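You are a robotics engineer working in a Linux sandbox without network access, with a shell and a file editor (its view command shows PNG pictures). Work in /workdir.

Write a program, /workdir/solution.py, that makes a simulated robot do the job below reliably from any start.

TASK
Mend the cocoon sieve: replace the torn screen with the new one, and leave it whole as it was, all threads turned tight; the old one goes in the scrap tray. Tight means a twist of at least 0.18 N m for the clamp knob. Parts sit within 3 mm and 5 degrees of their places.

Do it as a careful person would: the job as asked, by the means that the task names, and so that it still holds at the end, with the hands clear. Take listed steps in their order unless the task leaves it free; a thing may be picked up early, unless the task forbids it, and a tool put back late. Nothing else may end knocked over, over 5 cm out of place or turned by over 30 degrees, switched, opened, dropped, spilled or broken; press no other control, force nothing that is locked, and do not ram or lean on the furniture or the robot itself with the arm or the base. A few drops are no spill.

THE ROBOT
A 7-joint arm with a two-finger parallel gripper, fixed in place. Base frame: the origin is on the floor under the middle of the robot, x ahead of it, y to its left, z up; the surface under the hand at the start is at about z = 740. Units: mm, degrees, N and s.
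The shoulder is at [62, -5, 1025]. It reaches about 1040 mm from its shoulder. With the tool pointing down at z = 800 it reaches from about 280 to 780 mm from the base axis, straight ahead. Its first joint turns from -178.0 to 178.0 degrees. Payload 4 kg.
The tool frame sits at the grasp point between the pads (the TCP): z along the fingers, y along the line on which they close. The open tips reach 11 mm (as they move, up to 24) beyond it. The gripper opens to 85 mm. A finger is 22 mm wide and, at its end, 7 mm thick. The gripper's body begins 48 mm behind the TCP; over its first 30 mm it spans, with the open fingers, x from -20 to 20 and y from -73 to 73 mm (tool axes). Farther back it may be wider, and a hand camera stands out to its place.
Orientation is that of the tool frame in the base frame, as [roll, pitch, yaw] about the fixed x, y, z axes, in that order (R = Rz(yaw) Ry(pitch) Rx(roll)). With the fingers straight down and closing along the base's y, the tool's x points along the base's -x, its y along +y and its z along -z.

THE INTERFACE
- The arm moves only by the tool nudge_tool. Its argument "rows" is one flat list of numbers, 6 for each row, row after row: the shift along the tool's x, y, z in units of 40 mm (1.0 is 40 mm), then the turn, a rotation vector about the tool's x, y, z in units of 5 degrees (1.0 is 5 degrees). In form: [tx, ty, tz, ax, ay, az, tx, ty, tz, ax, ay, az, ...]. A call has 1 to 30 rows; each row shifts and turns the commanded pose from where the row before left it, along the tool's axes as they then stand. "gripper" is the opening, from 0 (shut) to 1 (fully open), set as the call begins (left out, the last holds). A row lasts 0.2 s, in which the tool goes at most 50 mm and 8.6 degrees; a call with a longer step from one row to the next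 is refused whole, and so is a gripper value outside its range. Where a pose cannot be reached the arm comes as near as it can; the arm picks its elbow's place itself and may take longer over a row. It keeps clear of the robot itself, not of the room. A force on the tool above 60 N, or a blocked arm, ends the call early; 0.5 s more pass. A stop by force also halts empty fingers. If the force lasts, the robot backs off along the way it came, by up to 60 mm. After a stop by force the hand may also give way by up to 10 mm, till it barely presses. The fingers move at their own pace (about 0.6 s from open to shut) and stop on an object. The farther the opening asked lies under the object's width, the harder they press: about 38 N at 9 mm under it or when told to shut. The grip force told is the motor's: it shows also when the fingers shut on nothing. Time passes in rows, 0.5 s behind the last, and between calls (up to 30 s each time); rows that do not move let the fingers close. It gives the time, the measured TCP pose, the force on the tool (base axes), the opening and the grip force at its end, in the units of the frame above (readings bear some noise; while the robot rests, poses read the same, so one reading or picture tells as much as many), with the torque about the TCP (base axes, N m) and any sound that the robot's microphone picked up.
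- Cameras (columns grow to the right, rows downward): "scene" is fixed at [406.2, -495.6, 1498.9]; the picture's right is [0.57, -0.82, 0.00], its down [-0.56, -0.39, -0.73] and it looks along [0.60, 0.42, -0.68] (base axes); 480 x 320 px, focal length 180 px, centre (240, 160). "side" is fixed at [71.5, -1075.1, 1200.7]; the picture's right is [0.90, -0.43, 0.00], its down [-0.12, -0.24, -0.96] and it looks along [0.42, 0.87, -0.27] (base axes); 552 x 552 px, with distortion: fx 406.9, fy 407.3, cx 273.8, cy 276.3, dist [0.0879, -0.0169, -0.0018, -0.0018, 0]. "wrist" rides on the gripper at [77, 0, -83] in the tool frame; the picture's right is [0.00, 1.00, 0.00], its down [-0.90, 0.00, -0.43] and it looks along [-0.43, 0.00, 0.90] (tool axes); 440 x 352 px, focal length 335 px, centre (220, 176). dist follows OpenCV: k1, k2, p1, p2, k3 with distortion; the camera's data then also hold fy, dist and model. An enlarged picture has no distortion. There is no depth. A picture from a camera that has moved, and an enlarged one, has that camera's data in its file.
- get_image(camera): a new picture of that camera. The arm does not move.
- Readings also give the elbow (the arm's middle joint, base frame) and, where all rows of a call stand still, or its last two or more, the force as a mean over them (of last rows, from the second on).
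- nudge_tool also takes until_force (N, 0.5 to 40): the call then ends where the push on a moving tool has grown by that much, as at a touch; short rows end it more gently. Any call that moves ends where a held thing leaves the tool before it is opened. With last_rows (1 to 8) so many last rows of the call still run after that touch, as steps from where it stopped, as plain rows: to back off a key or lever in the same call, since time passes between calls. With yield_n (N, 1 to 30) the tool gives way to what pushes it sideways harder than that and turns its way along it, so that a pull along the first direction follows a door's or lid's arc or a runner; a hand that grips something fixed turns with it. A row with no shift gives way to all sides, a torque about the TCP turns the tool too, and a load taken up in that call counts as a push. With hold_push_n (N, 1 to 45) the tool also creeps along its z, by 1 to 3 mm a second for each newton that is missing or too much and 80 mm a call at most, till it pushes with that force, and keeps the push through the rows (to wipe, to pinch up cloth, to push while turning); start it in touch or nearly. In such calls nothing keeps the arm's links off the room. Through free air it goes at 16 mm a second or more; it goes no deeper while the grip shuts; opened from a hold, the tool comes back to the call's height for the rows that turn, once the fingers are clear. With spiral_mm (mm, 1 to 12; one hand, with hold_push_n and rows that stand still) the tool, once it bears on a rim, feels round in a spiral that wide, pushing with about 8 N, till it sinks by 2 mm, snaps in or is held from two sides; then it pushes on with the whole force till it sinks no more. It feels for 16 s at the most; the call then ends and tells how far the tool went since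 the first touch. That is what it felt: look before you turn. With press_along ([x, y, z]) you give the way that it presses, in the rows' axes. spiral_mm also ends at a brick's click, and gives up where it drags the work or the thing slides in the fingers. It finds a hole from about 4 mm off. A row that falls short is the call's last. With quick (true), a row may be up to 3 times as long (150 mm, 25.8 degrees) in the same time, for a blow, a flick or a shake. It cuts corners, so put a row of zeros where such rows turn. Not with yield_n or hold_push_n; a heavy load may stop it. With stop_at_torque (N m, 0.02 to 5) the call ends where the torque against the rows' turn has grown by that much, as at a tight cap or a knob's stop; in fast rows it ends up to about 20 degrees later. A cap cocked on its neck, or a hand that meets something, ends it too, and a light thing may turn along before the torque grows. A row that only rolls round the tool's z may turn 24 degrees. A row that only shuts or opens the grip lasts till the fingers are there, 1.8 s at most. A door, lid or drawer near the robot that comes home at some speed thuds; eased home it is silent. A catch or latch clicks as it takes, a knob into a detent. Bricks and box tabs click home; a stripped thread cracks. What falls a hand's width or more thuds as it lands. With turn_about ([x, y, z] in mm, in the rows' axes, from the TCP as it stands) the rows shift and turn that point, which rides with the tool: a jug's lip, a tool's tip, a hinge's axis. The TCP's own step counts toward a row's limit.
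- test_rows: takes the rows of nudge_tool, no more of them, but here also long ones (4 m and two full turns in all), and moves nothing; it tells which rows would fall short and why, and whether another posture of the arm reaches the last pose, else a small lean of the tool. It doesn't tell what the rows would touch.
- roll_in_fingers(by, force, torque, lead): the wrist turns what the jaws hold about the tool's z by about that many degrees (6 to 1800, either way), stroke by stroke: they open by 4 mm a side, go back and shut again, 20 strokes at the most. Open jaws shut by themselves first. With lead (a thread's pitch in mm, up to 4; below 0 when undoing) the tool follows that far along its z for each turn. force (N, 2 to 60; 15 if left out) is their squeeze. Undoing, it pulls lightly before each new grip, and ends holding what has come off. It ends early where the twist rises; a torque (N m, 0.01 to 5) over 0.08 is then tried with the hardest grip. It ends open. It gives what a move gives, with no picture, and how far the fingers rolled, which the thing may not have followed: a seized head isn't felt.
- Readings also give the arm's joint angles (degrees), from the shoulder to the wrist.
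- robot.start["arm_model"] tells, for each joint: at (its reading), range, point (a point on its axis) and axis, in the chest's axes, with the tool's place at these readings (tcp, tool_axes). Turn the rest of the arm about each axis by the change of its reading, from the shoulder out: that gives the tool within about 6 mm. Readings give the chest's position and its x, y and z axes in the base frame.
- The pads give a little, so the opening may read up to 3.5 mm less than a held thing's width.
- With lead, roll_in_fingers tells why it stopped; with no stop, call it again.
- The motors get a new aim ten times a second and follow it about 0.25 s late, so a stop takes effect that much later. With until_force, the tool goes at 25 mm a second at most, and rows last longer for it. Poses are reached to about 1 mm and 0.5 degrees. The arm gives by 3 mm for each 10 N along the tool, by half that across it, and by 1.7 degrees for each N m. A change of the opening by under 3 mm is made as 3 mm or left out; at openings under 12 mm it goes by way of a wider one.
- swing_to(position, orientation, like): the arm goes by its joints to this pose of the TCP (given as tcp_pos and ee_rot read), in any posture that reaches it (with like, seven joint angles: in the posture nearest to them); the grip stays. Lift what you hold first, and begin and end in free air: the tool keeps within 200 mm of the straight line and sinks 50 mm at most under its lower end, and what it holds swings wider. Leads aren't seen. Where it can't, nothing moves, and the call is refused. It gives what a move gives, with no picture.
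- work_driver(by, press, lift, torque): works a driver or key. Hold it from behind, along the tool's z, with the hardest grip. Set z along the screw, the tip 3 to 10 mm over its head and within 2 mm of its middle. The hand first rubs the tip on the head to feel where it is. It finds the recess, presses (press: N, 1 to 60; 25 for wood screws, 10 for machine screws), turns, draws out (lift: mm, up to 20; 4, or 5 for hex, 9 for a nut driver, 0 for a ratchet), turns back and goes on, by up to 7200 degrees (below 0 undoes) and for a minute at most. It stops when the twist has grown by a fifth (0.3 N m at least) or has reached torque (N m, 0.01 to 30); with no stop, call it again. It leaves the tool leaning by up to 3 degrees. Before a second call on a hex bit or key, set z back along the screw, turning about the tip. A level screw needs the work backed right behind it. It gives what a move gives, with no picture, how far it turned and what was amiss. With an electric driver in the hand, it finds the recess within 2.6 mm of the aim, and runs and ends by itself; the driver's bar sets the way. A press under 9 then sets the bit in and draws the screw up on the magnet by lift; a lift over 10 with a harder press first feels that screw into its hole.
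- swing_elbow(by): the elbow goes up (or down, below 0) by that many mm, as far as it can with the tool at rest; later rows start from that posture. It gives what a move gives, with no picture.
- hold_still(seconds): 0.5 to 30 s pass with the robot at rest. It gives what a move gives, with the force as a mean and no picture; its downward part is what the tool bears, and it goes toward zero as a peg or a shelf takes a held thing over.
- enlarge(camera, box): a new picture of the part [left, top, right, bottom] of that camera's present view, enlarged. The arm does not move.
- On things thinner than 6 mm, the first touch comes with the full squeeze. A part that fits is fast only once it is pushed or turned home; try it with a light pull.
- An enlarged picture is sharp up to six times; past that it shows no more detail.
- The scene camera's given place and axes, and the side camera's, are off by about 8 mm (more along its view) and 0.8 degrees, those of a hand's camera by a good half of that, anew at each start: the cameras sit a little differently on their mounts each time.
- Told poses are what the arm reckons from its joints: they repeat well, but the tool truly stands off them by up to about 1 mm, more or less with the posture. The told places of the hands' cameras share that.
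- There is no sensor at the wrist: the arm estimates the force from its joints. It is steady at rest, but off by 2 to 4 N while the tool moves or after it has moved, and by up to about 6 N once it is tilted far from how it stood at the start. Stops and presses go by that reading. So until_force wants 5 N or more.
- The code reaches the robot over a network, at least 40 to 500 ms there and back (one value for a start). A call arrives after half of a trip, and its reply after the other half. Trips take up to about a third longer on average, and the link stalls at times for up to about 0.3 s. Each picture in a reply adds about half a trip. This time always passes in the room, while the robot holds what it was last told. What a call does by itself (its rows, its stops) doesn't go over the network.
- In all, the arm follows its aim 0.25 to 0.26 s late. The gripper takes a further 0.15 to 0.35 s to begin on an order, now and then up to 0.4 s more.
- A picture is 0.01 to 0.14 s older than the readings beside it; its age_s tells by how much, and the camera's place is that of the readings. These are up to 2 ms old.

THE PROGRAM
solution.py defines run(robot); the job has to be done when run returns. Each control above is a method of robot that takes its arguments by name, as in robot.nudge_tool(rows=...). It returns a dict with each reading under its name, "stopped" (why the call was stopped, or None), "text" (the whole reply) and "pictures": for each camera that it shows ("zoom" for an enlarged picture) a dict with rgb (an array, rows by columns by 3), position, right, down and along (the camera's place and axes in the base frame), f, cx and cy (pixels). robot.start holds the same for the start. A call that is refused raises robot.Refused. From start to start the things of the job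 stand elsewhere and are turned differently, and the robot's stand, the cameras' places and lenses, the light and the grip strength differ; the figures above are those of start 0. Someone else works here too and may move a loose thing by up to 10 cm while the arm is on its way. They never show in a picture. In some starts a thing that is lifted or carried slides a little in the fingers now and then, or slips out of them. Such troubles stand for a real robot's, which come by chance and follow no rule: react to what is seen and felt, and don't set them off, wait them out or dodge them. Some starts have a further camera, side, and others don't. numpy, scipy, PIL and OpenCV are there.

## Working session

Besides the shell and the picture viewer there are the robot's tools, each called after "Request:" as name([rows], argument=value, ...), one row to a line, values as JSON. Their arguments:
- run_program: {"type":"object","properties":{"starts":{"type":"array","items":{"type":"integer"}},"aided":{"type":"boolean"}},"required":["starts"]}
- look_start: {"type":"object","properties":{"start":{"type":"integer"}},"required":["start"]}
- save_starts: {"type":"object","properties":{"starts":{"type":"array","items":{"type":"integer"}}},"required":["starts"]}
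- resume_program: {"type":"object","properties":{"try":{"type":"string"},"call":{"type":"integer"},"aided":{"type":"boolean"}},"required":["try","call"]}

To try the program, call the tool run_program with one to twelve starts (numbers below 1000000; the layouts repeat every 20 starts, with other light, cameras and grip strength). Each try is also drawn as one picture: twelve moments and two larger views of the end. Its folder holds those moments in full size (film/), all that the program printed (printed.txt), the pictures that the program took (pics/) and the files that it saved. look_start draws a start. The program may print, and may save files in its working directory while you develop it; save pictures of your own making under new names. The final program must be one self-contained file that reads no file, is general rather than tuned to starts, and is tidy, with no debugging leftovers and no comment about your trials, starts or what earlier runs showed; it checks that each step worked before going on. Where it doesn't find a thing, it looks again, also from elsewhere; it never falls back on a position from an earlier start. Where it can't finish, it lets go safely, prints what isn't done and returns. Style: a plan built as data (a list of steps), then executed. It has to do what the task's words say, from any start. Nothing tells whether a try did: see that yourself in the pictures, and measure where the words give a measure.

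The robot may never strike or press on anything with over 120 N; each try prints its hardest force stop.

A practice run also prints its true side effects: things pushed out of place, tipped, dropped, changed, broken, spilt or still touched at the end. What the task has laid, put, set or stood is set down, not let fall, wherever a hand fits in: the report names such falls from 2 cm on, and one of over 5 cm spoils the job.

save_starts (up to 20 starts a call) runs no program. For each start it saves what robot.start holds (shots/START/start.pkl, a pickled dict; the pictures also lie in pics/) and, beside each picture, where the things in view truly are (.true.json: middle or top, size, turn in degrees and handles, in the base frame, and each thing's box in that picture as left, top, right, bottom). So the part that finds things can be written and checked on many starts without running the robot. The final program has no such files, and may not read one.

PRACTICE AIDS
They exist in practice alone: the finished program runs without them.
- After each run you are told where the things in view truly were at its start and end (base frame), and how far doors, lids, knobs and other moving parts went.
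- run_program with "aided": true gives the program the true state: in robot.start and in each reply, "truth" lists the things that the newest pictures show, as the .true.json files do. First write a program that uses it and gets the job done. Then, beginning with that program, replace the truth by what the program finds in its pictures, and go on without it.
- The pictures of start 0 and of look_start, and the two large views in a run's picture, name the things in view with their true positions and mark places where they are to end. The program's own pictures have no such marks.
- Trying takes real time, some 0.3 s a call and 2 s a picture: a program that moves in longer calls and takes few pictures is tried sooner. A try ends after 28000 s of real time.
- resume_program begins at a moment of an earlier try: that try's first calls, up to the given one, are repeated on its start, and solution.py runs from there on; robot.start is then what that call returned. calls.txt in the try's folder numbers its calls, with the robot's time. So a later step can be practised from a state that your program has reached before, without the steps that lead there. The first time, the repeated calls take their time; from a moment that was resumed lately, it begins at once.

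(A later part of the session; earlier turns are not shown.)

```bash
cd /workdir; wc -l src/*.py dev/*.py; cat src/a_head.py src/b_parts.py src/c_eye.py
```

```text
   68 src/a_head.py
   93 src/b_parts.py
  205 src/c_eye.py
  131 src/d_arm.py
   53 src/e_grasp.py
  216 src/f_bench.py
  239 src/g_job.py
   58 dev/base.py
   14 dev/build.py
    6 dev/edit.py
   21 dev/geo1.py
   49 dev/mock.py
   32 dev/pics.py
   14 dev/show.py
   37 dev/t1.py
   26 dev/t2.py
   17 dev/t3.py
   11 dev/t4.py
   23 dev/t5.py
   25 dev/t6.py
   12 dev/t7.py
   96 dev/tail.py
   13 dev/tail_survey.py
   17 dev/x1.py
   27 dev/x2.py
 1503 total
"""Mend the cocoon sieve: swap its torn screen for the new one and clamp it up again.

Lengths are in mm and angles in degrees. Poses are 4 x 4 matrices in the base frame.
A part's own frame sits in the middle of its top face, with x along its length.
"""
from dataclasses import dataclass
from functools import cache
from typing import Callable

import cv2
import numpy as np
from scipy.optimize import least_squares
from scipy.spatial.transform import Rotation

inv = np.linalg.inv
norm = np.linalg.norm


class Trouble(Exception):
    """A step did not work."""


# ---------------------------------------------------------------- geometry

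def shift(x=0.0, y=0.0, z=0.0):
    pose = np.eye(4)
    pose[:3, 3] = x, y, z
    return pose


def turn(axis, angle):
    pose = np.eye(4)
    pose[:3, :3] = Rotation.from_euler(axis, angle, degrees=True).as_matrix()
    return pose


def flat(x, y, z, yaw):
    return shift(x, y, z) @ turn("z", yaw)


def nudged(change):
    """The pose for a shift and a rotation vector."""
    pose = shift(*change[:3])
    pose[:3, :3] = Rotation.from_rotvec(change[3:], degrees=True).as_matrix()
    return pose


def change_of(pose):
    """The shift and the rotation vector of a pose."""
    return np.r_[pose[:3, 3], Rotation.from_matrix(pose[:3, :3]).as_rotvec(degrees=True)]


def carry(pose, points):
    return np.asarray(points, float) @ pose[:3, :3].T + pose[:3, 3]


def yaw_of(pose):
    return np.degrees(np.arctan2(pose[1, 0], pose[0, 0]))


def wrap(angle, period=360.0):
    return (angle + period / 2) % period - period / 2


def grid(*axes):
    return np.stack(np.meshgrid(*axes, indexing="ij"), -1)


# ---------------------------------------------------------------- the parts

TABLE = 740.0
BODY_X, BODY_Y, WALL = 80.0, 55.0, 8.0      # half length, half width and wall of a screen
LUG_X, LUG_Y = 104.0, 14.0
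STUD_X, HOLE_R = 93.0, 3.75
STUD_TOP = 138.0                            # heights count from the table
PAN_TOP, PAN_WALL, PLATE_X, PLATE_Y = 44.0, 4.0, 107.0, 59.0
KNOB_R, KNOB_RIM = 14.0, 9.0                # radius and thickness of a knob's knurled disc
TRAY_X, TRAY_Y, TRAY_FLOOR = 135.0, 85.0, 4.0


def line(start, end, spacing=3.0):
    """Rows of x, y and the normal to the right of the way along a straight edge."""
    start, way = np.array(start, float), np.subtract(end, start)
    length = norm(way)
    along = np.linspace(1.5, length - 1.5, max(2, int(length / spacing)))[:, None]
    return np.c_[start + along * way / length, np.tile([way[1], -way[0]] / length, (len(along), 1))]


def circle(x, radius, count, outward=1.0):
    angle = np.linspace(0, 2 * np.pi, count, endpoint=False)
    ray = np.c_[np.cos(angle), np.sin(angle)]
    return np.c_[radius * ray + [x, 0], outward * ray]


def both_ends(*edges):
    half = np.vstack(edges)
    return np.vstack([half, -half])


def box_edges(x, y, corner):
    return both_ends(line((x, corner - y), (x, y - corner)), line((x - corner, y), (corner - x, y)))


def inner_edges(wall):
    x, y = BODY_X - wall, BODY_Y - wall
    return both_ends(line((-x, y), (x, y)), line((x, y), (x, -y), 2))


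def ring_edges(corner=6.0):
    return np.vstack([inner_edges(WALL), both_ends(
        line((BODY_X - corner, BODY_Y), (corner - BODY_X, BODY_Y)),
        line((BODY_X, corner - BODY_Y), (BODY_X, -LUG_Y), 2), line((BODY_X, LUG_Y), (BODY_X, BODY_Y - corner), 2),
        line((BODY_X, -LUG_Y), (LUG_X, -LUG_Y), 2), line((LUG_X, LUG_Y), (BODY_X, LUG_Y), 2),
        line((LUG_X, -LUG_Y), (LUG_X, LUG_Y), 2), circle(STUD_X, HOLE_R, 12, -1.0))])


@dataclass(frozen=True, eq=False)
class Part:
    name: str
    height: float
    tint: Callable          # how much a colour is the part's own, with the table as (1, 1, 1)
    contrast: float         # the least by which its tint stands out from what is round it
    edges: np.ndarray
    half: tuple
    least_score: float = 0.5    # the share of its outline that has to show in a look over the table


def ring(name, height, tint, contrast):
    return Part(name, height, tint, contrast, ring_edges(), (LUG_X, BODY_Y), 0.4)


def knob(name):
    return Part(name, 15.0, red, 0.2, circle(0, KNOB_R, 48), (KNOB_R, KNOB_R))


def red(r, g, b):
    return r - np.maximum(g, b)


def dark(r, g, b):
    return 1 - np.minimum((r + g + b) / 3, 1.1)


FRAME = ring("clamp frame", 16.0, lambda r, g, b: np.minimum(np.minimum(r, g), b), 0.12)
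YELLOW = ring("yellow screen", 22.0, lambda r, g, b: np.minimum(r, g) - b, 0.15)
GREEN = ring("green screen", 22.0, lambda r, g, b: g - np.maximum(r, b), 0.1)
TORN = ring("torn screen", 22.0, lambda r, g, b: b - r, 0.1)
NEW = ring("new screen", 22.0, lambda r, g, b: b - r, 0.15)
KNOBS = knob("first clamp knob"), knob("second clamp knob")
PAN = Part("sieve pan", PAN_TOP, lambda r, g, b: (r + g + b) / 3, 0.25, inner_edges(PAN_WALL), (PLATE_X, PLATE_Y))
TRAY = Part("scrap tray", 35.0, dark, 0.2, box_edges(TRAY_X, TRAY_Y, 15), (TRAY_X, TRAY_Y))
KNOB_PAIR = Part("sieve", 15.0, red, 0.3, both_ends(circle(STUD_X, KNOB_R, 32)), (PLATE_X, PLATE_Y))
SCREENS = TORN, GREEN, YELLOW, FRAME        # as they are stacked, from the pan up


def seat_height(part):
    """Height over the table of a part's top face in the finished sieve."""
    count = {PAN: 0, NEW: 1, TORN: 1, GREEN: 2, YELLOW: 3}.get(part, 4)
    return PAN_TOP + sum(one.height for one in SCREENS[:count]) + part.height * (part in (*KNOBS, KNOB_PAIR))


# ---------------------------------------------------------------- seeing

MOUNT = shift(77.0, 0.0, -82.6) @ turn("y", -25.5) @ turn("z", 90)     # the wrist camera, as told


def tip_reach(opening):
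    """How far the finger tips stand beyond the TCP."""
    return np.interp(opening, [0, 25, 45, 65, 85], [24.0, 23.5, 21.5, 17.5, 11.0])


class View:
    """A picture of the wrist camera, with the pose of the tool that it was taken from."""

    def __init__(self, eye, picture, opening):
        self.eye, self.opening = eye, opening
        self.rgb = np.asarray(picture["rgb"], np.float32)
        self.focal, self.centre = picture["f"], np.array([picture["cx"], picture["cy"]]) - 0.5
        told = shift(*picture["position"])
        told[:3, :3] = Rotation.from_matrix(np.c_[picture["right"], picture["down"], picture["along"]]).as_matrix()
        self.tool = told @ inv(MOUNT)
        self.mask_fingers()

    def mask_fingers(self):
        self.open = np.ones(self.rgb.shape[:2], np.uint8)
        gap, tip = self.opening / 2 - 3, tip_reach(self.opening) + 4
        finger = np.array([(x, y, z) for x in (-15, 15) for y, z in
                           ((gap, tip), (gap + 14, tip), (gap + 28, -12), (gap, -30))])
        knuckle = np.array([(x, y, z) for x in (-20, 20) for y, z in
                            ((gap, -15), (gap + 30, -15), (76, -48), (0, -48))])
        for side in (-1, 1):
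            for piece in (finger, knuckle):
                self.cover(carry(self.tool, piece * [1, side, 1]))

    @property
    def camera(self):
        return self.tool @ self.eye.mount

    def project(self, points, camera=None):
        local = carry(inv(self.camera if camera is None else camera), points)
        return self.centre + self.focal * local[..., :2] / np.maximum(local[..., 2:], 5.0)

    def cover(self, corners):
        """Rule out what lies behind a convex body."""
        hull = cv2.convexHull(np.clip(self.project(corners), -2e4, 2e4).astype(np.int32))
        cv2.fillConvexPoly(self.open, hull, 0)

    def cover_part(self, part, pose):
        for x, y in ((BODY_X, BODY_Y), (LUG_X, LUG_Y)) if part not in KNOBS else (part.half,):
            self.cover(carry(pose, grid([-x - 1, x + 1], [-y - 1, y + 1], [0, -part.height]).reshape(-1, 3)))

    def colours(self):
        return self.rgb / self.eye.table_colour

    def tint(self, part):
        return part.tint(*np.moveaxis(self.colours(), -1, 0)).astype(np.float32)

    def sample(self, image, pixels):
        """The image at these pixels, and which of them can be seen."""
        pixels = np.clip(pixels, -1e4, 1e4).astype(np.float32)
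        return (cv2.remap(image, pixels, None, cv2.INTER_LINEAR, borderMode=cv2.BORDER_REPLICATE),
                cv2.remap(self.open, pixels, None, cv2.INTER_NEAREST) > 0)


@dataclass
class Edges:
    """Points of a part's outline, and where a view shows them."""
    view: View
    points: np.ndarray
    pixels: np.ndarray
    normals: np.ndarray
    weights: np.ndarray     # how much each point says about the part's x and y
    sought: np.ndarray      # the same, summed over all points in view

    def misses(self, pose, camera=None):
        shown = self.view.project(carry(pose, self.points), camera)
        return np.sum((shown - self.pixels) * self.normals, 1)


def trace(view, image, pose, points, outward, span, least):
    """Seek the steepest fall of the image across each point's edge, within span pixels."""
    at = view.project(carry(pose, points))
    tangent = view.project(carry(pose, points + np.cross([0, 0, 1], outward))) - at
    tangent /= norm(tangent, axis=1, keepdims=True) + 1e-9
    normal = tangent[:, ::-1] * [1, -1]
    normal *= np.sign(np.sum(normal * (view.project(carry(pose, points + outward)) - at), 1))[:, None]
    steps = np.arange(-np.ceil(span) - 1.5, np.ceil(span) + 1.6, 0.5)
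    profile, seen = 0, True
    for aside in (-1, 0, 1):
        values, shown = view.sample(image, (at + aside * tangent)[:, None] + steps[:, None] * normal[:, None])
        profile, seen = profile + values / 3, seen & shown.all(1)
    fall, steps = profile[:, :-4] - profile[:, 4:], steps[2:-2]
    best = 1 + np.argmax((fall * (1 - 0.4 * (steps / (span + 0.5)) ** 2))[:, 1:-1], 1)
    before, peak, after = (fall[np.arange(len(best)), best + k] for k in (-1, 0, 1))
    offset = steps[best] + 0.25 * np.clip((after - before) / np.maximum(2 * peak - before - after, 1e-6), -1, 1)
    good = seen & (peak > least)
    weights = outward[:, :2] ** 2
    return Edges(view, points[good], (at + offset[:, None] * normal)[good], normal[good],
                 weights[good], weights[seen].sum(0))


def trace_part(view, part, pose, span):
    """Trace a part's top face, but for edges that a sliver of its side blurs, or a knob's silhouette."""
    points, outward = (np.pad(half, ((0, 0), (0, 1))) for half in np.hsplit(part.edges, 2))
    ray = carry(inv(pose), view.camera[:3, 3]) - points
    side = np.sum(ray * outward, 1) * part.height * view.focal / np.sum(ray * ray, 1)
    image, clear = view.tint(part), side > min(span, 3) + 1
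    if part in KNOBS:
        points[side > 0, 2] = -KNOB_RIM
        image, clear = image / (view.colours()[..., 0] + 0.1), np.isfinite(side)
    elif part is TRAY:
        clear = side < 0.5
    elif part is not PAN:       # the pan's rim stands out from its shaded walls alone
        clear |= side < 0.5
    return trace(view, image, pose, points[clear], outward[clear], span, 0.25 * part.contrast)


def softened(misses, scale=0.5):
    """Residuals whose squares sum to a loss that shrugs off outliers."""
    return np.sign(misses) * np.sqrt(np.log1p((misses / scale) ** 2))


class Eye:
    """Finds parts in wrist pictures."""

    def __init__(self):
        self.mount = MOUNT
        self.table_colour = np.full(3, 150, np.float32)

    def plan_view(self, views, image_of, places, height):
        """The pictures laid onto a level plane: the mean image at these places, and where it is known."""
        points = np.dstack([places, np.full(places.shape[:2], height)])
        total, weight = 0, 0
        for view in views:
            values, seen = view.sample(image_of(view), view.project(points))
            share = seen / np.sum((points - view.camera[:3, 3]) ** 2, -1) ** 3 * 1e16
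            total, weight = total + np.atleast_3d(values) * share[..., None], weight + share
        return np.squeeze(total / np.maximum(weight, 1e-9)[..., None]), weight > 0

    def spot(self, part, views, height, places, yaws, penalty=0.0):
        """Search these places and yaws. Returns the best pose and the share of its outline that shows."""
        cell = places[1, 0, 0] - places[0, 0, 0]
        image, known = self.plan_view(views, lambda view: view.tint(part), places, height)
        image = cv2.GaussianBlur(image.astype(np.float32), (0, 0), 1.5 / cell)
        known = cv2.erode(known.astype(np.uint8), np.ones((5, 5), np.uint8))
        slope = [known * 6 / cell * one for one in np.gradient(image)]
        middle = int(norm(part.half) / cell) + 2
        best = -np.inf, None, 0.0
        for yaw in yaws:
            axes = turn("z", yaw)[:2, :2]
            cells = tuple(np.round(part.edges[:, :2] @ axes.T / cell).astype(int).T + middle)
            score = 0
            for axis, normals in zip(axes.T, part.edges[:, 2:].T):
                outline = np.zeros((2 * middle + 1,) * 2, np.float32)
                np.add.at(outline, cells, -normals / abs(part.edges[:, 2:]).sum())
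                step = np.clip((axis[0] * slope[0] + axis[1] * slope[1]) / part.contrast, -1, 1)
                score = score + cv2.filter2D(step.astype(np.float32), -1, outline, borderType=cv2.BORDER_CONSTANT)
            score = cv2.GaussianBlur(score, (0, 0), 0.7)
            merit = score - penalty
            if merit.max() > best[0]:
                at = np.unravel_index(merit.argmax(), merit.shape)
                best = merit[at], flat(*places[at], height, yaw), score[at]
        return best[1:]

    def fit(self, part, views, pose, give, spans=(7, 4, 2, 1.5)):
        """Refine a pose by the edges. give is how far it may be off in each of its six ways.

        Returns the pose and the share of the outline in view that agrees with it,
        lengthwise or across, whichever is less.
        """
        change = np.zeros(6)
        for span in spans:
            found = [trace_part(view, part, pose @ nudged(change * give), span) for view in views]

            def residuals(trial):
                placed = pose @ nudged(trial * give)
                return np.concatenate([softened(edges.misses(placed), span / 3) for edges in found] + [trial])

            change = least_squares(residuals, change, x_scale=1 / np.maximum(give, 0.05), max_nfev=15).x
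        pose = pose @ nudged(change * give)
        agreeing = sum(edges.weights[abs(edges.misses(pose)) < 1.0].sum(0) for edges in found)
        return pose, min(agreeing / np.maximum(sum(edges.sought for edges in found), len(part.edges) / 40))

    def calibrate(self, views, poses, height):
        """Work out the camera's true mount from views all round the clamp frame.

        poses holds the frame's pose as each view shows it alone. Returns its true pose.
        """
        give = np.r_[5, 5, 5, 0.5, 0.5, 0.5, 20, 20, 0.3, 0, 0, 5, np.tile([0.3, 0.3, 0.3, 0.04, 0.04, 0.04], len(views))]
        first = flat(*poses[0][:2, 3], height, yaw_of(poses[0]))
        found = [trace_part(view, FRAME, pose, 1.5) for view, pose in zip(views, poses)]

        def residuals(trial):
            mount, frame, *slack = map(nudged, (trial * give).reshape(-1, 6))
            return np.concatenate([
                softened(edges.misses(first @ frame, edges.view.tool @ play @ MOUNT @ mount), scale) * 0.6
                for edges, play in zip(found, slack)] + [trial])

        change = np.zeros(len(give))
        for scale in (30.0, 3.0, 0.5):
            change = least_squares(residuals, change, max_nfev=25).x
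        mount, frame = (change * give).reshape(-1, 6)[:2]
        self.mount = MOUNT @ nudged(mount)
        return first @ nudged(frame)
```

```bash
cd /workdir; cat src/d_arm.py src/e_grasp.py
```

```text
# ---------------------------------------------------------------- moving

DOWN = turn("x", 180)       # fingers down, with the camera toward the heading


def hand(position, heading, lean=0.0):
    """A pose of the tool. A lean swings the finger tips toward the camera's side."""
    return flat(*position, heading) @ DOWN @ turn("y", lean)


def heading_of(tool):
    return np.degrees(np.arctan2(tool[0, 1], -tool[1, 1]))


class Arm:
    """Moves the tool to poses of the base frame."""

    def __init__(self, robot):
        self.robot = robot
        self.reading = robot.start
        model = robot.start["arm_model"]
        base, shoulder, _, elbow, _, wrist, _ = np.array(model["point"])
        self.shoulder = np.r_[base[:2], shoulder[2]] + robot.start["chest position"]
        self.stretch = norm(elbow - shoulder) + norm(wrist - elbow)
        self.hand_length = norm(model["tcp"] - wrist)

    @property
    def pose(self):
        pose = turn("xyz", self.reading["ee_rot"])
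        pose[:3, 3] = self.reading["tcp_pos"]
        return pose

    @property
    def opening(self):
        return self.reading["width"]

    def polar(self, point):
        """Distance and bearing of a point from the first joint's axis."""
        x, y = point[:2] - self.shoulder[:2]
        return np.hypot(x, y), np.degrees(np.arctan2(y, x))

    def point(self, distance, bearing, height):
        return carry(flat(*self.shoulder[:2], height, bearing), [distance, 0, 0])

    def wrist_roll(self, tool):
        """The last joint's angle at this pose, with the elbow up."""
        return wrap(heading_of(tool) - self.polar(tool[:3, 3])[1])

    def spare_reach(self, tool):
        """How far the wrist is from where the arm is fully stretched or too tightly folded."""
        wrist = carry(tool, [0, 0, -self.hand_length])
        return min(self.stretch - norm(wrist - self.shoulder), self.polar(wrist)[0] - 150)

    def call(self, name, **arguments):
        self.reading = getattr(self.robot, name)(**arguments)
        return self.reading["stopped"]

    def way(self, goals, step):
        """Poses from here through the goals, round the base and within the range of the wrist."""
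        stations = []
        for tool in (self.pose, *goals):
            upright = hand(tool[:3, 3], heading_of(tool))
            stations.append(np.r_[self.polar(tool[:3, 3]), tool[2, 3], self.wrist_roll(tool),
                                  change_of(inv(upright) @ tool)[3:]])
        here, last_joint = stations[0], self.reading["joint angles"][6]
        here[3] = last_joint + wrap(here[3] - last_joint)
        poses = [self.pose]
        for station in stations[1:]:
            change = station - here
            if abs(wrap(change[3])) < 10:
                change[3] = wrap(change[3])
            length = norm([change[0], np.radians(change[1]) * max(here[0], station[0]), change[2]])
            count = int(max(1, np.ceil(length / step), np.ceil(norm([change[1] + change[3], *change[4:]]) / 8)))
            poses += [hand(self.point(*at[:3]), at[1] + at[3]) @ nudged(np.r_[0, 0, 0, at[4:]])
                      for at in here + np.linspace(0, 1, count + 1)[1:, None] * change]
            here = here + change
        return poses

    def send(self, steps, **options):
        """Run steps of the tool, in mm and degrees. Returns why the arm stopped early, if it did."""
        rows = np.array(steps, float) / [40, 40, 40, 5, 5, 5]
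        for first in range(0, len(rows), 30):
            if stopped := self.call("nudge_tool", rows=rows[first:first + 30].ravel().tolist(), **options):
                return stopped
        return None

    def try_go(self, *goals, step=40.0, **options):
        at, *poses = self.way(goals, step)
        steps = []
        for pose in poses:      # the arm takes tenths, so what is rounded off goes into the next step
            steps.append(np.round(change_of(inv(at) @ pose), 1))
            at = at @ nudged(steps[-1])
        return self.send(steps, **options)

    def go(self, *goals, **options):
        if stopped := self.try_go(*goals, **options):
            raise Trouble(f"the arm was stopped ({stopped})")
        if norm(self.pose[:3, 3] - goals[-1][:3, 3]) > 6:
            raise Trouble("the arm fell short of its goal")

    def feel(self, goal, step=3.0, force=6.0, **options):
        """Go slowly until something is met. Returns how much of the way was left."""
        met = self.try_go(goal, step=step, until_force=force, **options)
        return norm(self.pose[:3, 3] - goal[:3, 3]) if met else 0.0

    def raised(self, tool, height):
        """The pose lifted to this height, and drawn in if it were out of reach there."""
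        tool = shift(0, 0, max(0.0, height - tool[2, 3])) @ tool
        distance, bearing = self.polar(tool[:3, 3])
        inward = shift(*(self.point(-5, bearing, 0) - self.point(0, bearing, 0)))
        while distance > 500 and self.spare_reach(tool) < 6:
            tool, distance = inward @ tool, distance - 5
        return tool

    def travel(self, goal, height, **options):
        """Go up to this height, across, and down to the goal."""
        up, over = self.raised(self.pose, height), self.raised(goal, height)
        straight = norm(up - over) < 8 and norm(up[:3, :3] - over[:3, :3]) < 0.1
        needed = [] if straight else [one for one, end in ((up, self.pose), (over, goal)) if norm(one - end) > 3]
        self.go(*needed, goal, **options)

    def grip(self, opening):
        self.send([np.zeros(6)], gripper=opening / 85)
        return self.opening

    def roll(self, angle, advance=0.0, per_row=23.0, **options):
        """Turn about the tool's z while going along it."""
        share = np.linspace(0, 1, int(np.ceil(abs(angle) / per_row)) + 1)[:, None]
        return self.send(np.diff(np.round(share * [0, 0, advance, 0, 0, angle], 1), axis=0), **options)


# ---------------------------------------------------------------- grasps

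@dataclass(frozen=True, eq=False)
class Grasp:
    tool: np.ndarray        # the tool's pose in the part's frame
    thickness: float
    lean: float = 0.0

    @property
    def opening(self):
        return self.thickness + 16


def grasp_at(x, y, depth, heading, thickness, lean):
    """A pinch whose finger tips reach this deep under the top face, at x and y."""
    reach, slant = tip_reach(thickness), np.radians(lean)
    tips = hand([x, y, 11 * np.sin(slant) - depth], heading, lean)
    return Grasp(tips @ shift(0, 0, -reach), thickness, lean)


def wall_grasps(lean=0.0, along=18.0):
    """Pinches of a long wall. The camera then sees the nearer lug."""
    return [grasp_at(end * along, side * (BODY_Y - WALL / 2), 13.0, 90 - 90 * end, WALL, lean)
            for end in (1, -1) for side in (1, -1)]


def lug_grasps(lean):
    """Pinches of a lug and the short wall behind it."""
    thickness = LUG_X - BODY_X + WALL
    return [grasp_at(end * (LUG_X - thickness / 2), side * 8 * np.sin(np.radians(lean)), 13.5, side * 90, thickness, lean)
            for end in (1, -1) for side in (1, -1)]


def knob_grasp(heading, lean=0.0):
    return grasp_at(0, 0, 12.0, heading, 2 * KNOB_R, lean)


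def grasps_of(part, leans=(0,)):
    if part in KNOBS:
        return [knob_grasp(heading, lean) for heading in range(0, 360, 30) for lean in leans]
    return [grasp for lean in leans for grasp in wall_grasps(lean) + (lug_grasps(lean) if lean else [])]


@cache
def hand_points(opening):
    """Points all over the outside of the gripper, its camera and the wrist, in the tool's frame."""
    gap = opening / 2
    boxes = [(-11, 11, gap + 8, 0, 24), (-16, 16, gap + 26, -25, 0), (-20, 20, gap + 34, -60, -25),
             (-46, 46, 46, -190, -65), (-50, 50, 50, -350, -230), (55, 105, 25, -115, -60)]
    return np.vstack([grid(np.linspace(back, front, 3), np.linspace(-side, side, 5), np.linspace(top, end, 4))
                      .reshape(-1, 3) for back, front, side, top, end in boxes])
```

```bash
cd /workdir; cat src/f_bench.py
```

```text
# ---------------------------------------------------------------- the bench

PLACES = grid(np.arange(150.0, 1150.0, 3.0), np.arange(-900.0, 600.0, 3.0))
ALL_YAWS = np.arange(0.0, 180.0, 3.0)
# distance, bearing, height and lean of the tool for a look over the whole table, and for a second one
SURVEYS = ([(430, bearing, 480, 17) for bearing in (36, 2, -32, -66)] + [(650, bearing, 410, 36) for bearing in (-50, -20, 10)],
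           [(700, bearing, 380, 46) for bearing in (20, -10, -40)] + [(480, bearing, 330, 14) for bearing in (-62, -36, -10, 16, 42)])
# how far a pose may be off, in its six ways
LEVEL = np.array([5, 5, 0.15, 0.02, 0.02, 3])
UNSURE = np.array([6, 6, 6, 0.5, 0.5, 3])
CLEAR = 205.0           # height over the table at which the hand and its load pass over everything


def footprint(pose, half, margin):
    local = carry(inv(pose), np.dstack([PLACES, np.zeros(PLACES.shape[:2])]))
    return (abs(local[..., 0]) < half[0] + margin) & (abs(local[..., 1]) < half[1] + margin)


def distances(places, pose):
    return norm(places - pose[:2, 3], axis=-1)


def same_way(pose, like):
    """The parts look the same end for end: of the two poses, the one that is turned like the other."""
    return pose @ turn("z", 180) if pose[:3, 0] @ like[:3, 0] < 0 else pose


class Bench:
    """What is known of the table and the things on it, and the looks that keep it true."""

    def __init__(self, robot):
        self.robot, self.arm, self.eye = robot, Arm(robot), Eye()
        self.table = TABLE
        self.pan = None                             # the pan's pose, at the height of the table
        self.fitted = [*SCREENS, *KNOBS]            # what is on the studs
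        self.loose = {NEW: None, TRAY: None}        # the poses of everything else
        self.bare = None                            # where the table showed bare
        self.drawn = np.zeros(3)                    # how far the sieve has been drawn from its place
        self.held = self.grasp = self.in_hand = None

    @property
    def top(self):
        """The uppermost layer of the sieve."""
        return max([PAN, *(part for part in self.fitted if part not in KNOBS)], key=seat_height)

    def seat(self, part):
        """A part's pose in the finished sieve."""
        along = STUD_X * (1 - 2 * KNOBS.index(part)) if part in KNOBS else 0
        return self.pan @ shift(along, 0, seat_height(part))

    def place_of(self, part):
        return self.loose[part] if part in self.loose else self.seat(part)

    def note(self, part, pose):
        if part in self.loose:
            self.loose[part] = flat(*pose[:3, 3], yaw_of(pose))
        else:
            self.pan = same_way(flat(*pose[:2, 3], self.table, yaw_of(pose)), np.eye(4) if self.pan is None else self.pan)

    def travel(self, goal, **options):
        self.arm.travel(self.arm.raised(goal, 0), self.table + CLEAR, **options)

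    def look(self):
        return View(self.eye, self.robot.get_image(camera="wrist")["pictures"]["wrist"], self.arm.opening)

    def sight(self, part, views, guess, radius=20, give=LEVEL):
        """The part's pose if it shows within the radius of the guess, else None."""
        axis = np.arange(-radius - norm(part.half) - 8, radius + norm(part.half) + 8, 2.0)
        places = grid(guess[0, 3] + axis, guess[1, 3] + axis)
        yaws = yaw_of(guess) + (np.zeros(1) if part in KNOBS else np.arange(-12, 13, 3))
        pose, _ = self.eye.spot(part, views, guess[2, 3], places, yaws, 1.0 * (distances(places, guess) > radius))
        pose, agreement = self.eye.fit(part, views, pose, give * [1, 1, 1, 1, 1, part not in KNOBS])
        return pose if agreement > 0.55 else None

    def locate(self, part):
        """See from here just where a part is."""
        view = self.look()
        if self.held:
            view.cover_part(self.held, view.tool @ self.in_hand)
        pose = self.sight(part, [view], self.place_of(part))
        if pose is None:
            raise Trouble(f"the {part.name} is not where it should be")
        self.note(part, pose)
        return self.place_of(part)

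    # ---- the whole table

    def sweep(self, stations):
        views = []
        for distance, bearing, height, lean in stations:
            self.travel(hand(self.arm.point(distance, bearing, self.table + height), bearing, lean), gripper=1.0)
            views.append(self.look())
        return views

    def survey(self):
        """Look over the table and find everything, each thing nearest to where it last was."""
        mark = KNOB_PAIR if set(KNOBS) <= set(self.fitted) else self.top
        views = []
        for stations in SURVEYS:
            views += self.sweep(stations)
            if self.bare is None:
                rgb, known = self.eye.plan_view(views, lambda view: view.rgb, PLACES, self.table)
                middle = distances(PLACES, shift(*self.arm.point(500, -20, 0))) < 280
                self.eye.table_colour = np.median(rgb[known & middle], 0).astype(np.float32)
            found, missing = {}, []
            for part, last in {mark: self.pan, **self.loose}.items():
                penalty = 0.0 if last is None else distances(PLACES, last) / 1000
                for other, pose in found.items():
                    if other.half == part.half or part in KNOBS and other is mark:
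                        penalty = penalty + footprint(pose, other.half, 0)
                height = self.table + (seat_height(mark) if part is mark else part.height)
                pose, score = self.eye.spot(part, views, height, PLACES, [0] if part in KNOBS else ALL_YAWS, penalty)
                if score < part.least_score:
                    missing.append(part.name)
                else:
                    found[part] = pose if last is None else same_way(pose, last)
            if not missing:
                break
        for part, pose in found.items():
            self.note(part, pose)
        self.map_table(views)
        if missing:
            raise Trouble("not found: " + ", ".join(missing))

    def map_table(self, views):
        """Mark where the table is bare: even, of its own colour, and all of a piece."""
        colours, known = self.eye.plan_view(views, View.colours, PLACES, self.table)
        colours = cv2.GaussianBlur(colours.astype(np.float32), (0, 0), 1.0)
        light = np.maximum(colours.mean(-1), 0.01)
        even = norm(np.gradient(light), axis=0) < 0.06
        grey = np.ptp(colours, axis=-1) < 0.16 * light
        bare = (known & even & grey & (light > 0.6) & (light < 1.35)).astype(np.uint8)
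        _, pieces, sizes, _ = cv2.connectedComponentsWithStats(bare, connectivity=4)
        self.bare = pieces == 1 + np.argmax(sizes[1:, cv2.CC_STAT_AREA])

    def touch_table(self):
        """Feel how high the table is."""
        grasp = knob_grasp(self.arm.polar(self.pan[:3, 3])[1] - yaw_of(self.pan))
        tool = self.find_room(KNOBS[0], grasp, self.pan) @ grasp.tool
        tool[2, 3] = self.table + tip_reach(0)
        self.travel(shift(0, 0, 40) @ tool, gripper=0.0)
        if not self.arm.feel(shift(0, 0, 4) @ tool, step=4) and not self.arm.feel(shift(0, 0, -25) @ tool, step=1):
            raise Trouble("the table was not felt")
        rise = shift(0, 0, self.arm.pose[2, 3] - tool[2, 3])
        self.table += rise[2, 3]
        self.pan = rise @ self.pan
        self.loose = {part: rise @ pose for part, pose in self.loose.items()}

    def calibrate(self):
        """Look at the sieve from all round to learn how the camera sits on the hand."""
        views, poses = [], []
        top = self.seat(FRAME)
        bearing = self.arm.polar(top[:3, 3])[1]
        for roll, aside, height in ((-135, 50, 155), (-135, -50, 110), (-45, -50, 155), (-45, 50, 110),
                                    (45, 50, 155), (45, -50, 110), (135, -50, 155), (135, 50, 110)):
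            self.travel(hand(top[:3, 3] + [0, 0, height], bearing + roll) @ shift(0.4 * height - 55, aside), gripper=1.0)
            view = self.look()
            if (pose := self.sight(FRAME, [view], top, 30, UNSURE)) is not None:
                views.append(view)
                poses.append(pose)
        if len(views) < 6:
            raise Trouble("the clamp frame does not show from enough sides")
        self.note(FRAME, self.eye.calibrate(views, poses, top[2, 3]))

    # ---- choosing

    def things(self):
        return {KNOB_PAIR: self.seat(KNOB_PAIR), **self.loose}

    def strain(self, pose, grasp):
        """How awkward a grasp is with the part at this pose; infinite if the hand cannot reach it or would hit something."""
        tool = pose @ grasp.tool
        spare, roll = self.arm.spare_reach(tool), abs(self.arm.wrist_roll(tool))
        if spare < 15:
            return np.inf
        points = carry(tool, np.vstack([np.zeros(3), hand_points(grasp.opening)]))
        for thing, place in self.things().items():
            local = carry(inv(place), points)
            over = np.all(abs(local[:, :2]) < np.add(thing.half, 10), 1)
            if not over[0] and np.any(over & (local[:, 2] < 10)):
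                return np.inf
        return max(0, 90 - spare) + max(0, roll - 80) / 2 + 4 * max(0, roll - 150) + grasp.lean

    def best_grasp(self, grasps, *poses):
        """The grasp that is easiest at all of these poses, or None, and its strain."""
        strains = [sum(self.strain(pose, grasp) for pose in poses) for grasp in grasps]
        return grasps[np.argmin(strains)] if min(strains) < np.inf else None, min(strains)

    def taken(self, things):
        return np.any([footprint(pose, thing.half, 15) for thing, pose in things.items()], 0)

    def find_room(self, part, grasp, near):
        """A bare place close to a pose, where the part can be laid down in this grasp and picked up again."""
        taken = (~self.bare | self.taken(self.things())).astype(np.float32)
        square = np.dstack([grid(*[np.arange(-150.0, 151.0, 3.0)] * 2), np.zeros((101, 101))])
        choices = []
        for swing in np.arange(-180, 180, 15):
            yaw = yaw_of(near) + swing
            shape = np.all(abs(carry(turn("z", -yaw), square))[..., :2] < np.add(part.half, (12, 22)), -1)
            places = PLACES[::5, ::5][cv2.filter2D(taken, -1, shape.astype(np.float32))[::5, ::5] < 0.5]
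            choices += [(way + abs(swing), *place, yaw) for way, place in zip(distances(places, near), places)]
        best = np.inf, None
        for cost, x, y, yaw in sorted(choices):
            if cost > best[0]:
                break
            pose = flat(x, y, self.table + part.height, yaw)
            cost += 3 * self.strain(pose, grasp)
            if grasp.lean and cost < best[0]:
                cost += 3 * self.best_grasp(grasps_of(part), pose, self.seat(part))[1]
            if cost < best[0]:
                best = cost, pose
        if best[1] is None:
            raise Trouble(f"there is no room for the {part.name}")
        return best[1]
```

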